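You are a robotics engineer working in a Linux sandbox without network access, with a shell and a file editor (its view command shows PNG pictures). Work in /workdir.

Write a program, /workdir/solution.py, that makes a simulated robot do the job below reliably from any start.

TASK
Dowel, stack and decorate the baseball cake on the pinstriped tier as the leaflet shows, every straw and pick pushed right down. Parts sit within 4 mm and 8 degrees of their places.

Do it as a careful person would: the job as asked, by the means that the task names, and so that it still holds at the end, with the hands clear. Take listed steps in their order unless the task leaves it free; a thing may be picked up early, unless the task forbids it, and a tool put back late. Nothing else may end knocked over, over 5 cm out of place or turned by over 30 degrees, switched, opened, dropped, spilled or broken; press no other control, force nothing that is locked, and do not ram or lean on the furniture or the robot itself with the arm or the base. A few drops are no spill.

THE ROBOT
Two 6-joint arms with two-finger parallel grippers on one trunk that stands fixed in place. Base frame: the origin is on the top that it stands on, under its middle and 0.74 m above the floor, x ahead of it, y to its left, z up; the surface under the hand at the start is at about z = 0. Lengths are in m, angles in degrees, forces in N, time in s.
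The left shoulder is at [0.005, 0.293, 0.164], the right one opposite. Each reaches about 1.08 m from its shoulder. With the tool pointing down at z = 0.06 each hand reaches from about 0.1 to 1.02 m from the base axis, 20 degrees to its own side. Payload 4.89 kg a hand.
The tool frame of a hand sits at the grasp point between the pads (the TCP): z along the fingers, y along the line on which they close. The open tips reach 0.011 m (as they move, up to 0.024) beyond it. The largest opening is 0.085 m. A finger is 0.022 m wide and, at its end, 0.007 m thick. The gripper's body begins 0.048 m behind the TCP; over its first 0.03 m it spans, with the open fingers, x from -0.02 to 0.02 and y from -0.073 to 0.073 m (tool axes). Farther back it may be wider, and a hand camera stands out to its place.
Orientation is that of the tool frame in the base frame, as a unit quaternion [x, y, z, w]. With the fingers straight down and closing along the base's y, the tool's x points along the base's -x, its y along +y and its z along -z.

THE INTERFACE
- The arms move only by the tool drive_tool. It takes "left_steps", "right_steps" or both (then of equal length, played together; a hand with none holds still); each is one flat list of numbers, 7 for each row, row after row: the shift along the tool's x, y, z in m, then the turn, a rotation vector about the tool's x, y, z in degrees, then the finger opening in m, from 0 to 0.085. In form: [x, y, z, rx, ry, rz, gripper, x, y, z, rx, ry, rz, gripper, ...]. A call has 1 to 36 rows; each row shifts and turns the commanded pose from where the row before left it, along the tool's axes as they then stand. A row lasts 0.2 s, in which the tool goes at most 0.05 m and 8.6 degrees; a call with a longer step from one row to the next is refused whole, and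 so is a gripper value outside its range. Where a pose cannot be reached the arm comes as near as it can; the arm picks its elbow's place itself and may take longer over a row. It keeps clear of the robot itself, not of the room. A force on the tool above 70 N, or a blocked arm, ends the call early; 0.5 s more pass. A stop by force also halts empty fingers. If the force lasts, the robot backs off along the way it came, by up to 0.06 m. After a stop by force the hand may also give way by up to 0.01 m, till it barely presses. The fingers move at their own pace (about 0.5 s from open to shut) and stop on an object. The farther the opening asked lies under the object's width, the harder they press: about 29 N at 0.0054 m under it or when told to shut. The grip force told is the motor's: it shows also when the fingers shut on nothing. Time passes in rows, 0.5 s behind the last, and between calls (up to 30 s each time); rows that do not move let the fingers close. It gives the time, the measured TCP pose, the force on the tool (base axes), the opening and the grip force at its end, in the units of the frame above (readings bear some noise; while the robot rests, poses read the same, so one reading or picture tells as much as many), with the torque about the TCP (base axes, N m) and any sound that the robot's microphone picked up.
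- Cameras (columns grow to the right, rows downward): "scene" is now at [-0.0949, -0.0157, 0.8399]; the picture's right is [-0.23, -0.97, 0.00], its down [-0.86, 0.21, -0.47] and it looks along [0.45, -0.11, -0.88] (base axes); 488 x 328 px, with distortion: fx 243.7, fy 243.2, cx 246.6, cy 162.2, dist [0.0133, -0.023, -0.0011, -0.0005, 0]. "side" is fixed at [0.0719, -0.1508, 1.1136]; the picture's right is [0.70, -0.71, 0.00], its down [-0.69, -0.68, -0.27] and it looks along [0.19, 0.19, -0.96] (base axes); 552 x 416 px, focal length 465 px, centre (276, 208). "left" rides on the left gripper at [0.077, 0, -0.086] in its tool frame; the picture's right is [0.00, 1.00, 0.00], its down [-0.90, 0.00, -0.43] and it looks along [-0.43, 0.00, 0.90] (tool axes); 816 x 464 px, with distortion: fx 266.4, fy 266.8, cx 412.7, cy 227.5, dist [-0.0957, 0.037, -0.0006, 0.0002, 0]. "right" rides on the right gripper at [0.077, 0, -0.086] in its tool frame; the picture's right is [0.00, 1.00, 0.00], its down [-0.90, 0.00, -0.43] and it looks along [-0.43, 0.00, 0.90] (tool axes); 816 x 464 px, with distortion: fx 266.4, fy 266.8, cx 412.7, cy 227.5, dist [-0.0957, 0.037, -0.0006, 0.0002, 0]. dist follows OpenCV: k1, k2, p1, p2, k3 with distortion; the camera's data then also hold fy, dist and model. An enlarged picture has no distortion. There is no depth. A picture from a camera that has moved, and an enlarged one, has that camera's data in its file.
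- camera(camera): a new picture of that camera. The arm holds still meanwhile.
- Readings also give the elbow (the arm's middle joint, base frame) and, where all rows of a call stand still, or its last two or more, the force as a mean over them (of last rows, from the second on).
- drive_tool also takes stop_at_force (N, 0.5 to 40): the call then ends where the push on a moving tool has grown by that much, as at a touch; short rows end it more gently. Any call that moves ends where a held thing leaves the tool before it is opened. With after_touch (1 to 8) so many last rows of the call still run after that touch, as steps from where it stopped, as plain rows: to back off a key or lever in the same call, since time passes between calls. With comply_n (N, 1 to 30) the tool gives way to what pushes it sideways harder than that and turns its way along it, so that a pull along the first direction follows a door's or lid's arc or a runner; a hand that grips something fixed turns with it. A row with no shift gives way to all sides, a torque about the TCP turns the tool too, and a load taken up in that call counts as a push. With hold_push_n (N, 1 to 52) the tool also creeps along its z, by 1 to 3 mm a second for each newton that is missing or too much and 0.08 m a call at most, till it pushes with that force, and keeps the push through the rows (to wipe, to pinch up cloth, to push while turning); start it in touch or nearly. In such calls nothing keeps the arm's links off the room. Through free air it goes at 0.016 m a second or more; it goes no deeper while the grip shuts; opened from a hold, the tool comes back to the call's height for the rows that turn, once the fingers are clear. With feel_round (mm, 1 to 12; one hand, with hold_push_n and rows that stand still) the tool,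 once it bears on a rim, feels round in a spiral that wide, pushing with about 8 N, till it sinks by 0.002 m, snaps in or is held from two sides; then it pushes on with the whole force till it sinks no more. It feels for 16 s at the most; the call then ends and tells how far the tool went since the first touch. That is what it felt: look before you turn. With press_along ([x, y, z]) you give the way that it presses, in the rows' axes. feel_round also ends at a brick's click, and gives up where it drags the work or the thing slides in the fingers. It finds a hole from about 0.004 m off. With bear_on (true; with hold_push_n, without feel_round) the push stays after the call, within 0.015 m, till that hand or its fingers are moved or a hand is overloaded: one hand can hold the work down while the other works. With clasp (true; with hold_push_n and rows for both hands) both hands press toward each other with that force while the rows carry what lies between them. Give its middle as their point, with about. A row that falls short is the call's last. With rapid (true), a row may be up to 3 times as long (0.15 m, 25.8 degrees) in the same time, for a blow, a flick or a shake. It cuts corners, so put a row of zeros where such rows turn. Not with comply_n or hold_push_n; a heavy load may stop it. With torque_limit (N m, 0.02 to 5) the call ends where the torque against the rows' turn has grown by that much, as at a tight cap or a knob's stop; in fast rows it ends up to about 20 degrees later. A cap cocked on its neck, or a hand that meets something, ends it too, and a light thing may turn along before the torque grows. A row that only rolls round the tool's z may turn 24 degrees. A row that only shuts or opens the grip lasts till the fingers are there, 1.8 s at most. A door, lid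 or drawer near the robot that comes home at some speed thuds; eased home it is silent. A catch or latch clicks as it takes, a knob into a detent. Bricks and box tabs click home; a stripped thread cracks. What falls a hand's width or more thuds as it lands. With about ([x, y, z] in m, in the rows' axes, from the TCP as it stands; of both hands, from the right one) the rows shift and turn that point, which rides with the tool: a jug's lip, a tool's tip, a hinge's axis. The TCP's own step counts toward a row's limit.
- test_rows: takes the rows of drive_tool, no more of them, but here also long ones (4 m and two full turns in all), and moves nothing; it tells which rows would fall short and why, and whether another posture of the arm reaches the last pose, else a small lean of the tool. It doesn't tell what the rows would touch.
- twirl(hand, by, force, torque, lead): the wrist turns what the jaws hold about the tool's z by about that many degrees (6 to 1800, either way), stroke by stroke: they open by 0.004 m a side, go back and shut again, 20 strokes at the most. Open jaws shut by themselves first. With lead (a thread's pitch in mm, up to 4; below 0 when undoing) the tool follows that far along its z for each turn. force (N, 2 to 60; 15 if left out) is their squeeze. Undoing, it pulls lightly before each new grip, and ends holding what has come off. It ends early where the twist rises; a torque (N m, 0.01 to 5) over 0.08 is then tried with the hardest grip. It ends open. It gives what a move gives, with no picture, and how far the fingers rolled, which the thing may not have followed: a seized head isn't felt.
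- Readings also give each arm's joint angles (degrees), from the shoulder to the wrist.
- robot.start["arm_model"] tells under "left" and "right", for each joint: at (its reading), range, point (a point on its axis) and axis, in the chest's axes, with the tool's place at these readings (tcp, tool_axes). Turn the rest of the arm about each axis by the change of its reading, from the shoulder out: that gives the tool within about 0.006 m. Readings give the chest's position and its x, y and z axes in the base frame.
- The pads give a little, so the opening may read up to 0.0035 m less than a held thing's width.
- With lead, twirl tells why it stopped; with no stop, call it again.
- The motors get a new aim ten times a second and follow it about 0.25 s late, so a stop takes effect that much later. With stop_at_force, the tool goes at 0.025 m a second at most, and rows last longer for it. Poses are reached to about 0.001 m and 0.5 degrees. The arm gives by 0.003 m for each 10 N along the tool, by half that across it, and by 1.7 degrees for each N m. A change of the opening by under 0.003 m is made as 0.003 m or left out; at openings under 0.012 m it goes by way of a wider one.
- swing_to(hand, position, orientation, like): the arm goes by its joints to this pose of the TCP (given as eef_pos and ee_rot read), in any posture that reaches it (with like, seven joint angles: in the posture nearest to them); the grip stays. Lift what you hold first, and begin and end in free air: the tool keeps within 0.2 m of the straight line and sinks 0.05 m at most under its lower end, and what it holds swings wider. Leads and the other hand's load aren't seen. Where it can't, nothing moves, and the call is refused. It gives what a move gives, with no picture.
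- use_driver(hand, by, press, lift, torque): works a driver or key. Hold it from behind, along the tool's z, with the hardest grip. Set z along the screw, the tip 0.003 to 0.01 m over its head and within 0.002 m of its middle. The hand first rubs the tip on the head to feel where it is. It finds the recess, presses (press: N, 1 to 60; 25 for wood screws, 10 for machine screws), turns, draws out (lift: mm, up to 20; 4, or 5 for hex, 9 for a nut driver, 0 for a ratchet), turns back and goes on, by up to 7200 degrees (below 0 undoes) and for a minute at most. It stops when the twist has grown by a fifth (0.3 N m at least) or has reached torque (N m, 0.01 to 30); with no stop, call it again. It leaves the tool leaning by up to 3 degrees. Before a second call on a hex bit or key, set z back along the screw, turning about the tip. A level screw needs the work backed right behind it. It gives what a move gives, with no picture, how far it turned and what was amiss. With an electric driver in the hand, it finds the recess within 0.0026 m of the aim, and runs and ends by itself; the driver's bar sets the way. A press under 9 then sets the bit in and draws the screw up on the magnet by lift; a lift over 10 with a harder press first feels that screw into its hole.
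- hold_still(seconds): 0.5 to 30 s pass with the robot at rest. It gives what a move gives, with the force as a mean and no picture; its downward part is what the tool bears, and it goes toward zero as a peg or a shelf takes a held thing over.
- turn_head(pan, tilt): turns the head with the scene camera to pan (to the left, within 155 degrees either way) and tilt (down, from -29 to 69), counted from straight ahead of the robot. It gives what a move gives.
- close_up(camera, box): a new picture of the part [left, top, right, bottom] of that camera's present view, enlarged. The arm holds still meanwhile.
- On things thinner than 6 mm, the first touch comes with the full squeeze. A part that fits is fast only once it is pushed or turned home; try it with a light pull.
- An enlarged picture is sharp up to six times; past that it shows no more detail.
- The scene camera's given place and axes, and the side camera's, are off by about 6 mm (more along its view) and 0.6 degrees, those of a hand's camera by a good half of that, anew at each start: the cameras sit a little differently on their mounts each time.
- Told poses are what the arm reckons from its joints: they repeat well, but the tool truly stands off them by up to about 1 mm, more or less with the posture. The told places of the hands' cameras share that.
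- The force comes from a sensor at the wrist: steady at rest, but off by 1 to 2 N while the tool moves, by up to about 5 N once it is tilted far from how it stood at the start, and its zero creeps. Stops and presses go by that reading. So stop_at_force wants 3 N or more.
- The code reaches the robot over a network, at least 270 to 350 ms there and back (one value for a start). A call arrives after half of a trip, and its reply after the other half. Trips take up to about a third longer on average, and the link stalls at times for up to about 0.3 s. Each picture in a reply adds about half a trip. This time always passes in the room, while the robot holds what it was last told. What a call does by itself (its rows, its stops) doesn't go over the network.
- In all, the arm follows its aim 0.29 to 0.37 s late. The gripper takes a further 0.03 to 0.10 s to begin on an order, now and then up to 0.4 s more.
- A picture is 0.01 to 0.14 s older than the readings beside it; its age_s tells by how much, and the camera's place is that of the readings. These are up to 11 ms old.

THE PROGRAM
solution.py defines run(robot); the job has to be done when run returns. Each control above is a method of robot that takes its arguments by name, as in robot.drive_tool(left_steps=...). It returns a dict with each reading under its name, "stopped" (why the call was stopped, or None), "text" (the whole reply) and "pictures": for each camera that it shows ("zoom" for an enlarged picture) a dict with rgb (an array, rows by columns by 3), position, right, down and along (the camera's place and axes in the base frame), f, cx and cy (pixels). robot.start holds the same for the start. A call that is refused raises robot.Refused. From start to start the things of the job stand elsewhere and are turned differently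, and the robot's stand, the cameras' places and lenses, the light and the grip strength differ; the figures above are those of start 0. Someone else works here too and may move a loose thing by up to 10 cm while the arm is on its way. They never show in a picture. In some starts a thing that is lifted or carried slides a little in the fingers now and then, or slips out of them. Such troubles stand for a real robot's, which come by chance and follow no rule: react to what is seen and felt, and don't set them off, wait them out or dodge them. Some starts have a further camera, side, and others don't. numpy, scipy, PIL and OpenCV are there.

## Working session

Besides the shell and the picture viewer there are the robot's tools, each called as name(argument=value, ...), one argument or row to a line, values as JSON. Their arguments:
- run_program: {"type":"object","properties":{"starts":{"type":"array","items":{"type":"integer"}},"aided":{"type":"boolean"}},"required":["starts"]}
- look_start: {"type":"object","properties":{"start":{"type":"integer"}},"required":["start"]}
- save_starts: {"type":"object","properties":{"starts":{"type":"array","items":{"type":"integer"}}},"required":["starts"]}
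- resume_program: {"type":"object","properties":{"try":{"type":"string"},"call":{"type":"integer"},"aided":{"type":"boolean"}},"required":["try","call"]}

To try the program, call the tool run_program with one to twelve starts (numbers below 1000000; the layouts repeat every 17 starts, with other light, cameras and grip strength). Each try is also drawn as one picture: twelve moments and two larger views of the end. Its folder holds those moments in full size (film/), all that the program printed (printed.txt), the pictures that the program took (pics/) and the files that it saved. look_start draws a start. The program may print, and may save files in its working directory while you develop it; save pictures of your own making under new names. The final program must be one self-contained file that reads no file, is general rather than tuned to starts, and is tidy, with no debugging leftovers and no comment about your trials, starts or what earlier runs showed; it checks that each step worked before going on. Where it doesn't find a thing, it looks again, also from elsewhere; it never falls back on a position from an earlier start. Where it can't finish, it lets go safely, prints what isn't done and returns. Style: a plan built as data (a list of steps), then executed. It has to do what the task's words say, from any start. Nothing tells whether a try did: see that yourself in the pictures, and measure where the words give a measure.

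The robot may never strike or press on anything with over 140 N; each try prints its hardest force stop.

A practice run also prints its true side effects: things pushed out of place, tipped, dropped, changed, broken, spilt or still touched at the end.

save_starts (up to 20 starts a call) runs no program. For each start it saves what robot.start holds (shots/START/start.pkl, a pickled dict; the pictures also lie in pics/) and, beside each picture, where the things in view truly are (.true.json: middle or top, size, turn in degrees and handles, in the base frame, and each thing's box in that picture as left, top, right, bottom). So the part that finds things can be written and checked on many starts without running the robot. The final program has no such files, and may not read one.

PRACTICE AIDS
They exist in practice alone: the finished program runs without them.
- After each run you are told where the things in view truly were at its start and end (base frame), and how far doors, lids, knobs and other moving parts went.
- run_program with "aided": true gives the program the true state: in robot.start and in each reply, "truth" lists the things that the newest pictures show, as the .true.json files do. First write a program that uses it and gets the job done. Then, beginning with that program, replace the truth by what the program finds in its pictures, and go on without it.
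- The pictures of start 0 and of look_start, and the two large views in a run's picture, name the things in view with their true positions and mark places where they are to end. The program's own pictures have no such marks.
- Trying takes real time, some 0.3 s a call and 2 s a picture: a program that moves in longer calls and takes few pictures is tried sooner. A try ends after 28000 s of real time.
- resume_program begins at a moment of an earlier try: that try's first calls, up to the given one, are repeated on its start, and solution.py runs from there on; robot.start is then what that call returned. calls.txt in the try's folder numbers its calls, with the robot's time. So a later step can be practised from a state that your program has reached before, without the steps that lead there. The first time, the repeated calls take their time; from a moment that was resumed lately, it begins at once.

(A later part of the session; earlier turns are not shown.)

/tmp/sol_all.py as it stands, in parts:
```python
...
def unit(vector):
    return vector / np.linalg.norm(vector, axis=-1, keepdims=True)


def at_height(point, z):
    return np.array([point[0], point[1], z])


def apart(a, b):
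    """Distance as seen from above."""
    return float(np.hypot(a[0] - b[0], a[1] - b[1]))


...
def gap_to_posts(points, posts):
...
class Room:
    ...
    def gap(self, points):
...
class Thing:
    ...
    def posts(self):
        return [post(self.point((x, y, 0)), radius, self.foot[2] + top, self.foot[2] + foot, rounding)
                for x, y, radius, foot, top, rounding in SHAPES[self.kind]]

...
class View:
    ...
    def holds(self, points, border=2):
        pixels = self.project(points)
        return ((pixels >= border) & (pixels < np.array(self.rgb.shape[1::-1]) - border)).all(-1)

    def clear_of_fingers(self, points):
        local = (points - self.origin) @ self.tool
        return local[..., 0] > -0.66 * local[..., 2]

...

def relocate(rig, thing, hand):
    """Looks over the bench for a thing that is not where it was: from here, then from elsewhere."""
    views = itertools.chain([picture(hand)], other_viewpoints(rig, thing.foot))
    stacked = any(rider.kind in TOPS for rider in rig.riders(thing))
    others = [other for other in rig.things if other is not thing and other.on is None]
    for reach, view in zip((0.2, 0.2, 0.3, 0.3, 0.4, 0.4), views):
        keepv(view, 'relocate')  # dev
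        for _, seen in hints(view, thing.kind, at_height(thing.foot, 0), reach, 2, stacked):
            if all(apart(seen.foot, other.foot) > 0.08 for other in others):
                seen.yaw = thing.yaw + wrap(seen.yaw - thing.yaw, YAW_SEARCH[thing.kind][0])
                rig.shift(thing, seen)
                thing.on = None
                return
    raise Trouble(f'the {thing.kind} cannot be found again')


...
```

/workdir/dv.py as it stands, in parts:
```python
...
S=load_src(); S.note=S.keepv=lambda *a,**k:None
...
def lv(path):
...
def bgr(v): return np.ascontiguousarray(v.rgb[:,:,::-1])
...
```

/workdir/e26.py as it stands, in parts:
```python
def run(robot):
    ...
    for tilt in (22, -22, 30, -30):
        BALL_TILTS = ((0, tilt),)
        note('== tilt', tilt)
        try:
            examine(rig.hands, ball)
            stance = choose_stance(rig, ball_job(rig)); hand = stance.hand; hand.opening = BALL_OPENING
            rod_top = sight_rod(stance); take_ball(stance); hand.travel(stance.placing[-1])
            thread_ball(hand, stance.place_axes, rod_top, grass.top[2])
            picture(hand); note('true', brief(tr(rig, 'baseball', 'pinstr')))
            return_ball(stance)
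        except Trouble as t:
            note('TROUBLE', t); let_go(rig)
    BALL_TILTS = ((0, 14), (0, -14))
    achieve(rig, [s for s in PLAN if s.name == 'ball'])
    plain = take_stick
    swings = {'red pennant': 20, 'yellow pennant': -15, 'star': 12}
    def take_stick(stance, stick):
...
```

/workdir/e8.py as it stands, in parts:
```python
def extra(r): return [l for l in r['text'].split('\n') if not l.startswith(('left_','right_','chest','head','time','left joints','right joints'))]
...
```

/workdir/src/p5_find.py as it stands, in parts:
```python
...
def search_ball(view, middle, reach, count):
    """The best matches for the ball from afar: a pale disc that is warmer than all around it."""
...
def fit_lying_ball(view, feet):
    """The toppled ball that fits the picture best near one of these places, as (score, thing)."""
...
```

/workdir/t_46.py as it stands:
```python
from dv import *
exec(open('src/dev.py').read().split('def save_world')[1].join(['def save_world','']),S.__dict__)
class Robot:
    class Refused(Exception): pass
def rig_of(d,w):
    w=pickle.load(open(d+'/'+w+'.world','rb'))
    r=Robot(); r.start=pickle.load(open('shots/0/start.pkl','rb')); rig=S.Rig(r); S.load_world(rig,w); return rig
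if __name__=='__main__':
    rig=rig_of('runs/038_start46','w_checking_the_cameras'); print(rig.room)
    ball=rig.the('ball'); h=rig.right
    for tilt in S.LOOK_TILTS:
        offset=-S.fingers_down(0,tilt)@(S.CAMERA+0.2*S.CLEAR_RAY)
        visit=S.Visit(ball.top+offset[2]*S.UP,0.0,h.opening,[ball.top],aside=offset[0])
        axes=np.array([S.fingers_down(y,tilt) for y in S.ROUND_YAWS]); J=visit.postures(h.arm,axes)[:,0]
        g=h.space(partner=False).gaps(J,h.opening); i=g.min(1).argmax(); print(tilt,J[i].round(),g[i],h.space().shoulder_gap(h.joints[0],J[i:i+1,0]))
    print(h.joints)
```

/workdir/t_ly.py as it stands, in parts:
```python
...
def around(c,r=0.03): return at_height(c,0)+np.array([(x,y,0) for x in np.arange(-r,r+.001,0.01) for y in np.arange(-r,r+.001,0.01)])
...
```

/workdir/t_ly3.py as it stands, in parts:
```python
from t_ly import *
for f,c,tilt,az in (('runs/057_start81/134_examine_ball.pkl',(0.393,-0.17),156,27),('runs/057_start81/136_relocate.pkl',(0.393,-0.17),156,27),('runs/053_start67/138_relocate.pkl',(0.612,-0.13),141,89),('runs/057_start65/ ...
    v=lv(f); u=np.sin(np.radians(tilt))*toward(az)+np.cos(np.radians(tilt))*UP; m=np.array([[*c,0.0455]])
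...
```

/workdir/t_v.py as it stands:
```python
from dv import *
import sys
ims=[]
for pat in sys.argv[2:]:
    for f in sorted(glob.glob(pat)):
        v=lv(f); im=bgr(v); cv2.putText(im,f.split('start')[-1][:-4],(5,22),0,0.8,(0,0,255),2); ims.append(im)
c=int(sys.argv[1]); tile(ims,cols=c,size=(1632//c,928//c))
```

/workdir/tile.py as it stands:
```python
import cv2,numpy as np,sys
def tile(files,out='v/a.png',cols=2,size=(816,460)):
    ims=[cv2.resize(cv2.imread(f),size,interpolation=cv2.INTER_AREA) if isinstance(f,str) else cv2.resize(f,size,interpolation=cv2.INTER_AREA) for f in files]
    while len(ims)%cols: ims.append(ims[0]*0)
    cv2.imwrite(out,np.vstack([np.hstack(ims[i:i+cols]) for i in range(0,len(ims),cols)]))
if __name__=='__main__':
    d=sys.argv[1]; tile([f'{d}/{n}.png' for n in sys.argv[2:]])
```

View /workdir/runs/059_start58/film.png

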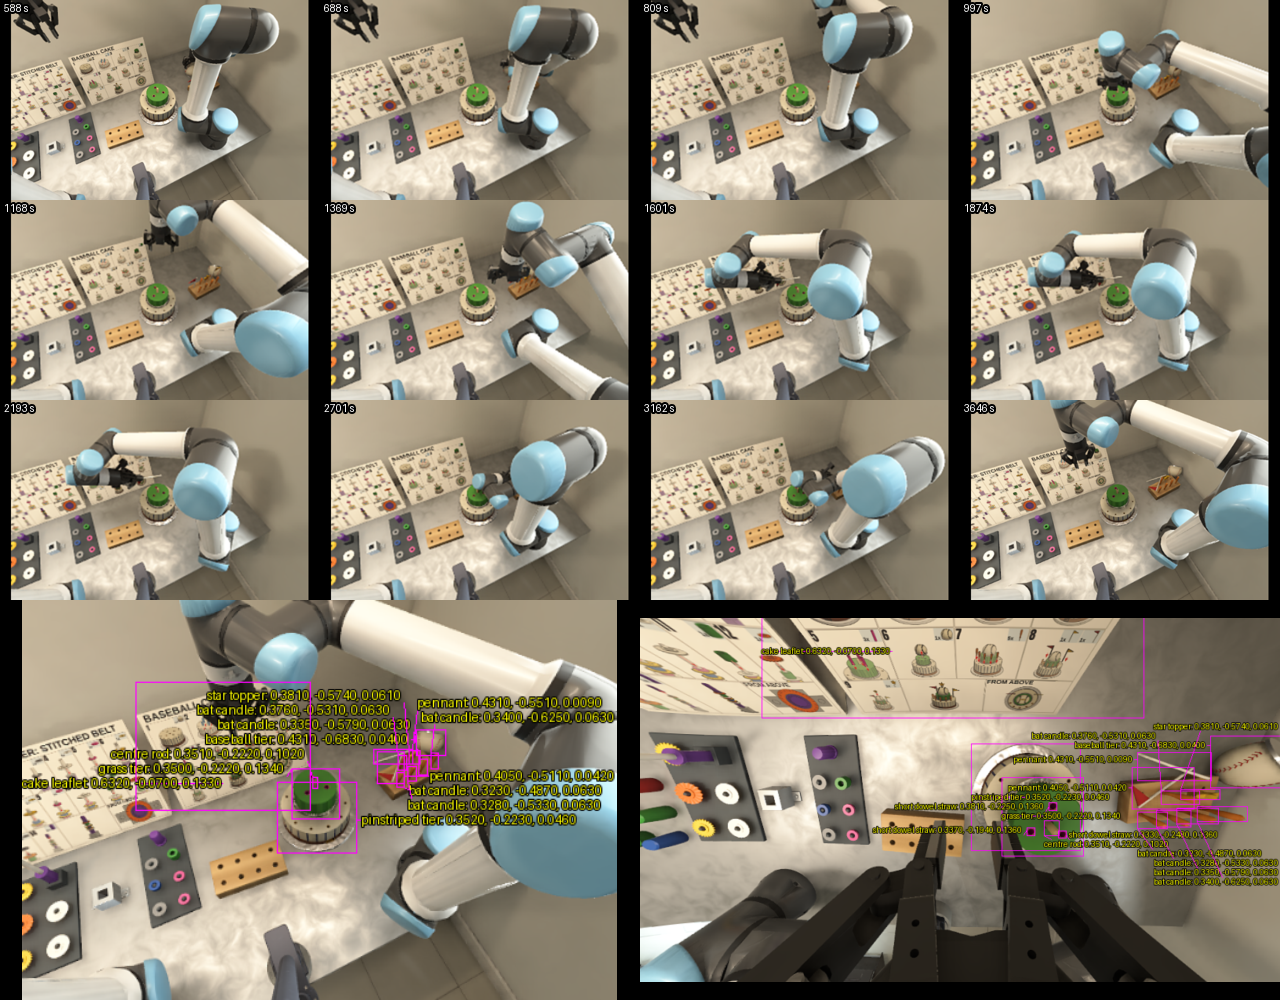

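```bash
cd /workdir; sed -n '78,112p' runs/059_start58/log.txt | cut -c1-160; grep -n "swing" runs/059_start58/log.txt; ls runs/059_start58/*swing*; python3 t_v.py 3 'runs/059_start58/*swing*'; awk '$2>625 && $2<650 || $2>888 && $2<902' runs/059_start58/calls.txt | cut -c1-220
```

```text
1374 == red pennant
1374 stance right 0.2 0
1380 pre red pennant 0.22 0.0 [-2.6  8.2]
1380 TROUBLE the red pennant is not where it was
1380 == red pennant
1383 measure rack 0.99 [-4.  0.]
1383 unclear set()
1388 measure base 0.99 [0. 0.]
1388 stance right 0.2 0
1393 pre red pennant 0.62 1.0 [-3.3  4.3]
1401 grip 0 0.0068 0.0
1404 grip 0.0004 0.006 0.3
1408 grip 0.0004 0.006 0.1
1411 grip 0.0008 0.006 0.0
1414 grip 0.0008 0.006 0.0
1418 grip 0.0012 0.0056 4.7
1429 swing -41.5 0.81 0.1
1435 swing -9.5 0.7 0.4
1438 hole 1.09 [-0.3 -0.5] 0.0
1442 tip 0.25 [4.2 0.7] -1.5
1445 tip 0.23 [0.7 6. ] 3.6
1449 tip 0.21 [2.1 5.7] 3.6
1452 tip 0.2 [2.8 4.1] -1.6
1455 tip 0.25 [ 3.7 -1.8] -1.5
1458 tip 0.22 [2.7 4.2] 3.1
1463 tip -0.1 [-4.6 -0.1] -2.7
1472 entry 3 [ 0.3  0.2 -7.6]
1480 home 30.2 False
1513 tip 0.23 [1.6 0.6] -1.6
1516 tip 0.25 [1.6 5.7] 3.6
1520 tip 0.27 [4.8 0.2] -1.7
1523 tip 0.26 [2.9 4.4] -1.4
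1526 tip 0.23 [ 0.9 -2.2] -1.5
1530 tip 0.05 [-5.2  5.9] 3.8
1534 tip -0.05 [-4.4 -0. ] -1.9
94:1429 swing -41.5 0.81 0.1
95:1435 swing -9.5 0.7 0.4
205:2295 swing -8.5 0.55 0.33
338:3291 swing -43.5 0.41 0.01
339:3297 swing -36.0 0.49 0.39
runs/059_start58/133_swing_red_pennant.pkl
runs/059_start58/134_swing_red_pennant.pkl
runs/059_start58/220_swing_red_pennant.pkl
runs/059_start58/325_swing_yellow_pennant.pkl
runs/059_start58/326_swing_yellow_pennant.pkl
246 626.9 s drive_tool
247 628.9 s drive_tool
248 631.1 s drive_tool
249 633.6 s drive_tool
250 636.4 s drive_tool
251 638.6 s drive_tool
252 641.0 s drive_tool
253 642.8 s drive_tool
254 644.4 s drive_tool
255 646.4 s drive_tool
256 648.7 s drive_tool
257 649.1 s close_up
341 890.3 s drive_tool
342 890.7 s camera
343 894.0 s drive_tool
344 896.6 s drive_tool
345 898.2 s drive_tool
346 900.5 s drive_tool
```

View /workdir/v/a.png

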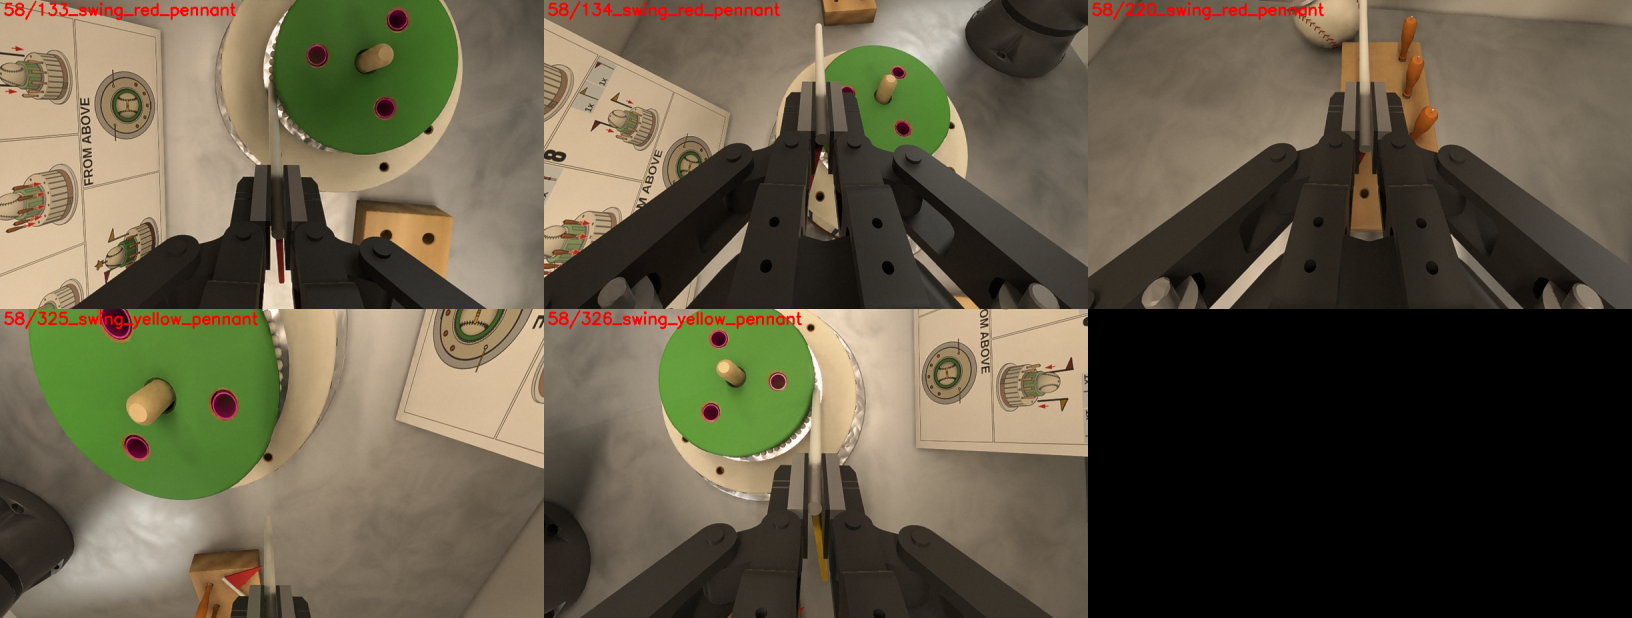

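```bash
cd /workdir; cat runs/05[0137]_start*/log.txt runs/04[0-9]_start*/log.txt 2>/dev/null | awk '$2=="hole"{ if (p) print p " -> " $0; p=$0; next} {p=""}' | cut -c1-120 | head -20; python3 - <<'E'
from dv import *
R=[]
for f in sorted(glob.glob('runs/057_start*/*aim_*.pkl')):
    v=lv(f); k=v.extra['kind']
    if 'pennant' not in k and k!='star': continue
    h=v.extra['hole']; tip=v.extra['tip']
    away=S.unit(S.at_height(h-v.origin,0)); side=np.cross(S.UP,away)
    R.append((f,k,(tip-h)[2]))
print(len(R))
E
sed -n '/^def fit_hole/,/^def straw/p' src/p5_find.py | head -3
```

```text
 258 hole 0.27 [-1.  -2.2] 0.77 ->  264 hole 0.83 [ 0.9 -1. ] 0.4
 980 hole 0.34 [ 0.4 -0.5] 0.58 ->  986 hole 0.7 [2.1 1.1] 0.57
 907 hole 0.24 [ 0.5 -1.1] 0.58 ->  922 hole 0.44 [0.7 0.9] 0.47
1054 hole 0.42 [ 0.  -0.5] 0.37 -> 1057 hole 0.47 [-4.9  1.8] 0.9
1057 hole 0.47 [-4.9  1.8] 0.9 -> 1059 hole 0.46 [-4.7  0.9] 0.9
1059 hole 0.46 [-4.7  0.9] 0.9 -> 1066 hole 0.2 [3.1 1.4] 0.28
1066 hole 0.2 [3.1 1.4] 0.28 -> 1069 hole 0.18 [ 1.8 -1.3] 0.58
1069 hole 0.18 [ 1.8 -1.3] 0.58 -> 1071 hole 0.24 [-5.4  2.6] 0.7
 929 hole 0.27 [0.7 0.8] 0.57 ->  943 hole 0.72 [0.  0.1] 0.57
74
def fit_hole(view, hole, tip, stem):
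    """Where a hole is that a held stick partly hides; None if it is unclear."""
    outline = hole_outline(hole, stem + 0.0003)
```

```bash
cd /workdir; python3 - <<'E'
from dv import *
ims=[]
fs=sorted(glob.glob('runs/059_start58/*.pkl'))
fs=[f for f in fs if 'relocate' in f or 'examine_ball' in f][4:16]
for f in fs:
    v=lv(f); t=v.extra['truth']; t=t['things'] if isinstance(t,dict) else t
    b=[x for x in t or [] if 'baseball' in x['name']]
    c=np.array([0.431,-0.683,0.04])
    print(f[-22:],v.origin.round(2),v.holds(c),v.clear_of_fingers(c),b and (b[0]['centre'],b[0]['tilt']), [(round(s,2),x.foot[:2].round(3)) for s,x in S.search_ball(v,S.at_height(c,0),0.05,1)])
    im=bgr(v); cv2.putText(im,f.split('/')[-1][:-4],(5,22),0,0.8,(0,0,255),2); ims.append(im)
tile(ims,cols=4,size=(408,232))
E
```

```text
8/017_examine_ball.pkl [ 0.53 -0.55  0.28] False True ([0.431, -0.683, 0.04], 140) [(0.17, array([ 0.437, -0.693]))]
art58/018_relocate.pkl [ 0.53 -0.55  0.28] True True ([0.431, -0.683, 0.04], 140) [(0.31, array([ 0.436, -0.69 ]))]
art58/019_relocate.pkl [ 0.48 -0.53  0.48] True True ([0.431, -0.683, 0.04], 140) [(0.54, array([ 0.433, -0.689]))]
art58/020_relocate.pkl [ 0.48 -0.31  0.47] True True ([0.431, -0.683, 0.04], 140) [(0.46, array([ 0.435, -0.695]))]
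art58/021_relocate.pkl [ 0.28 -0.53  0.47] True True ([0.431, -0.683, 0.04], 140) [(0.57, array([ 0.437, -0.691]))]
art58/022_relocate.pkl [ 0.28 -0.31  0.48] True True ([0.431, -0.683, 0.04], 140) [(0.61, array([ 0.433, -0.691]))]
art58/023_relocate.pkl [ 0.48 -0.09  0.48] False True ([0.431, -0.683, 0.04], 140) [(0.0, array([ 0.41 , -0.704]))]
8/025_examine_ball.pkl [ 0.54 -0.55  0.28] False True ([0.431, -0.683, 0.04], 140) [(0.0, array([ 0.446, -0.667]))]
art58/026_relocate.pkl [ 0.54 -0.55  0.28] False True ([0.431, -0.683, 0.04], 140) [(0.25, array([ 0.437, -0.691]))]
art58/027_relocate.pkl [ 0.48 -0.53  0.47] True True ([0.431, -0.683, 0.04], 140) [(0.56, array([ 0.421, -0.681]))]
art58/028_relocate.pkl [ 0.48 -0.31  0.47] False True ([0.431, -0.683, 0.04], 140) [(0.0, array([ 0.433, -0.666]))]
art58/029_relocate.pkl [ 0.28 -0.53  0.47] True True ([0.431, -0.683, 0.04], 140) [(0.56, array([ 0.438, -0.688]))]
```

View /workdir/v/a.png

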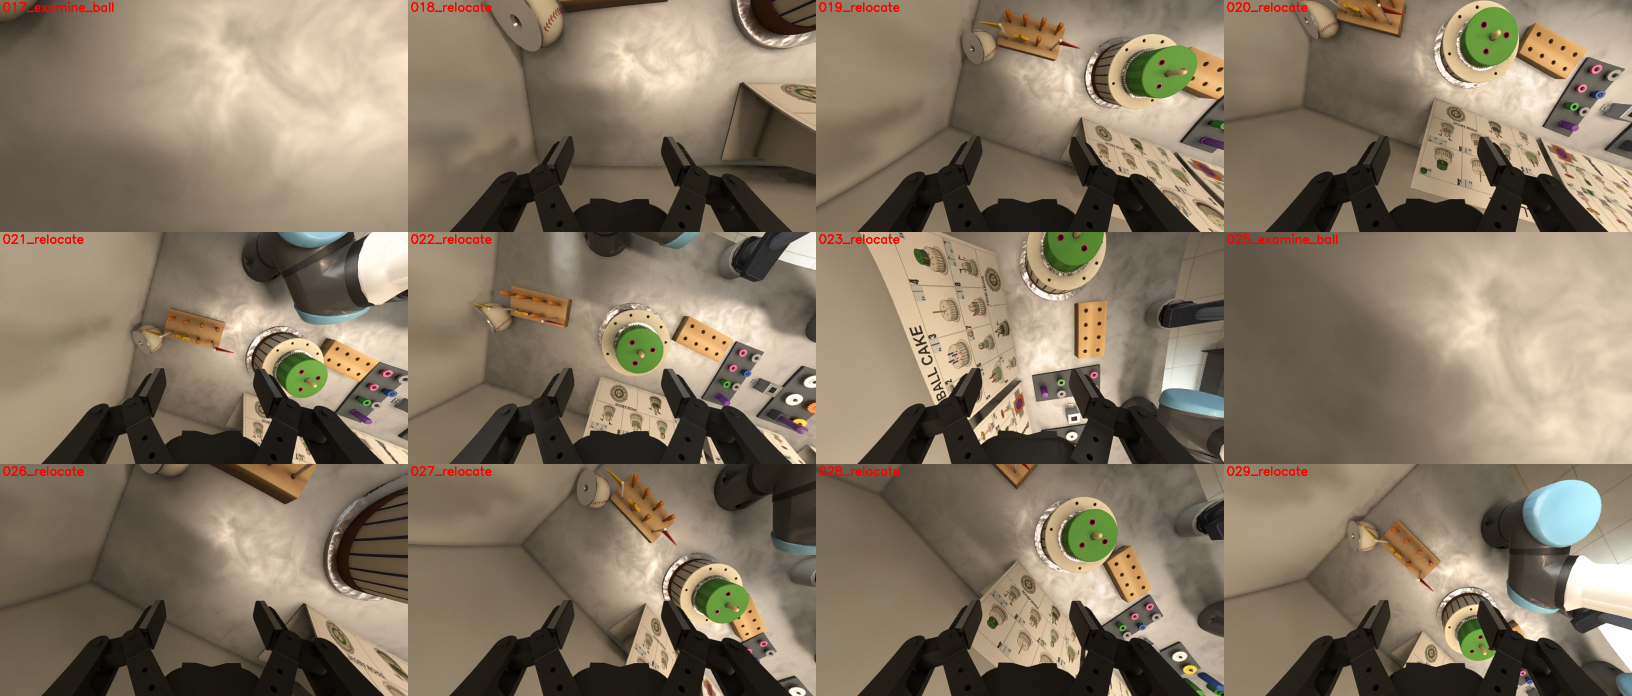

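```bash
cd /workdir; cat > t_ly2.py <<'E'
from t_46 import *
from t_ly import around
import time
CASES=(('059_start58','053_start58',(0.431,-0.683)),('057_start81',None,(0.396,-0.17)),('057_start65',None,(0.659,-0.585)),('053_start67',None,(0.616,-0.124)))
for d,w,pos in CASES:
    rig=rig_of('runs/'+(w or d),'w_short_straw_3'); print(d,rig.room)
    others=[t for t in rig.things if t.kind!='ball']; posts=[p for t in others for p in t.posts()]
    fs=[f for f in sorted(glob.glob('runs/%s/*relocate.pkl'%d))][:7]
    for f in fs:
        v=lv(f); c=np.array([*pos,0.045]); out=[]; t0=time.time()
        found=S.search_ball(v,S.at_height(v.origin,0),0.4,8)
        found=[(s,b) for s,b in found if S.gap_to_posts((b.foot+0.045*S.UP)[None],posts)[0]>0.025 and rig.room.gap(b.foot+0.045*S.UP)>-0.08][:3]
        for s,b in found:
            sc,l=S.fit_lying_ball(v,around(b.foot,0.02))
            out.append('%s%.2f/%.2f'%('*' if S.apart(l.foot,c)<0.02 else ' ',s,sc)+('(%d)'%np.degrees(np.arccos(l.toppled[2])) if S.apart(l.foot,c)<0.02 else '(%.2f,%.2f)'%tuple(l.foot[:2])))
        print('  ',f[-16:-13],int(v.holds(c,20)),int(v.clear_of_fingers(c)),*out,'%.1fs'%(time.time()-t0))
E
timeout 500 python3 t_ly2.py
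```

```text
059_start58 Room(right_wall=np.float64(-0.716615466883765), leaflet_foot=np.float64(0.5337333333333334), leaflet_end=np.float64(-0.2947010874635517), neighbour=np.float64(0.14114185522932626))
   018 1 1  0.45/0.61(0.62,-0.26)  0.39/0.62(0.65,-0.24) *0.33/0.45(139) 6.9s
   019 1 1 *0.54/0.54(140)  0.51/0.16(0.59,-0.20)  0.34/0.14(0.67,-0.26) 6.8s
   020 1 1 *0.46/0.50(144)  0.43/0.21(0.59,-0.19)  0.38/0.09(0.59,-0.05) 7.3s
   021 1 1  0.64/0.22(0.55,-0.19) *0.55/0.41(148)  0.49/0.20(0.65,-0.14) 7.1s
   022 1 1 *0.60/0.48(142)  0.39/0.15(0.56,-0.19) 5.8s
   023 0 1  0.47/0.24(0.28,0.18)  0.44/0.19(0.34,0.33)  0.42/0.27(0.74,-0.29) 8.7s
   026 0 1  0.54/0.28(0.56,-0.26)  0.40/0.17(0.59,-0.15)  0.31/0.20(0.63,-0.38) 7.5s
057_start81 Room(right_wall=np.float64(-0.5771198049229472), leaflet_foot=np.float64(0.4705), leaflet_end=np.float64(-0.1862632952839562), neighbour=np.float64(0.30970951226784893))
   060 1 1 *0.56/0.45(155)  0.42/0.11(0.55,-0.10)  0.40/0.11(0.51,0.04) 8.2s
   061 1 1 *0.64/0.33(155)  0.46/0.07(0.49,0.23)  0.41/0.11(0.56,0.01) 8.5s
   062 1 1 *0.58/0.43(156)  0.46/0.18(0.55,-0.12)  0.42/0.18(0.55,-0.11) 9.5s
   063 1 1  0.45/0.08(0.49,0.17)  0.43/0.16(0.53,-0.13)  0.41/0.12(0.52,0.03) 8.1s
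   064 1 1  0.45/0.14(0.51,0.10)  0.42/0.17(0.07,-0.28)  0.41/0.14(0.51,-0.09) 7.8s
   065 0 1  0.67/0.13(0.51,0.18)  0.41/0.25(0.48,0.38)  0.41/0.29(0.54,0.05) 7.9s
   067 1 1 *0.55/0.52(155)  0.43/0.11(0.56,-0.10)  0.39/0.12(0.51,0.03) 8.2s
057_start65 Room(right_wall=np.float64(-0.6264467996827434), leaflet_foot=np.float64(0.5253333333333333), leaflet_end=np.float64(-0.21137964213175772), neighbour=np.float64(0.2615367899953005))
   060 1 0  0.38/0.11(0.55,0.03)  0.38/0.13(0.05,-0.39) 5.7s
   061 1 0  0.51/0.15(-0.08,-0.27)  0.45/0.10(0.54,0.20)  0.44/0.24(0.09,-0.48) 7.4s
   062 1 0  0.39/0.23(0.07,-0.42)  0.37/0.26(0.71,-0.17)  0.37/0.26(0.59,-0.17) 8.4s
   063 1 0 *0.53/0.48(170)  0.51/0.16(0.10,-0.31)  0.43/0.12(0.14,-0.42) 7.5s
   064 1 0  0.35/0.27(0.57,-0.16)  0.35/0.39(0.06,-0.43)  0.34/0.23(0.64,-0.61) 7.2s
   065 0 0  0.56/0.59(0.54,0.01)  0.48/0.62(0.56,0.17) 5.5s
   067 1 0  0.62/0.29(0.01,-0.50)  0.50/0.35(0.04,-0.48)  0.48/0.24(0.06,-0.44) 9.0s
053_start67 Room(right_wall=np.float64(-0.5280212298513414), leaflet_foot=np.float64(0.5236), leaflet_end=np.float64(-0.10894632620992681), neighbour=np.float64(0.34158631836404274))
   060 1 1 *0.33/0.46(144)  0.26/0.09(0.56,-0.07)  0.25/0.08(0.78,-0.42) 8.4s
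   061 1 1  0.56/0.16(0.57,-0.03)  0.43/0.36(0.64,-0.09)  0.34/0.18(0.57,-0.03) 8.0s
   062 1 1  0.45/0.18(0.58,-0.01) *0.37/0.31(142)  0.37/0.28(0.72,-0.03) 7.7s
   063 1 0 *0.43/0.48(143)  0.39/0.14(0.57,0.11)  0.37/0.20(0.51,0.06) 7.7s
   064 1 0  0.36/0.28(0.62,-0.15)  0.35/0.12(0.54,-0.00)  0.33/0.15(0.56,0.11) 9.4s
   065 1 0  0.45/0.61(0.59,-0.09)  0.38/0.52(0.71,-0.17)  0.38/0.30(0.58,0.25) 7.2s
   067 1 1  0.31/0.32(0.68,-0.04)  0.27/0.27(0.65,-0.10)  0.25/0.09(0.54,-0.07) 9.8s
```

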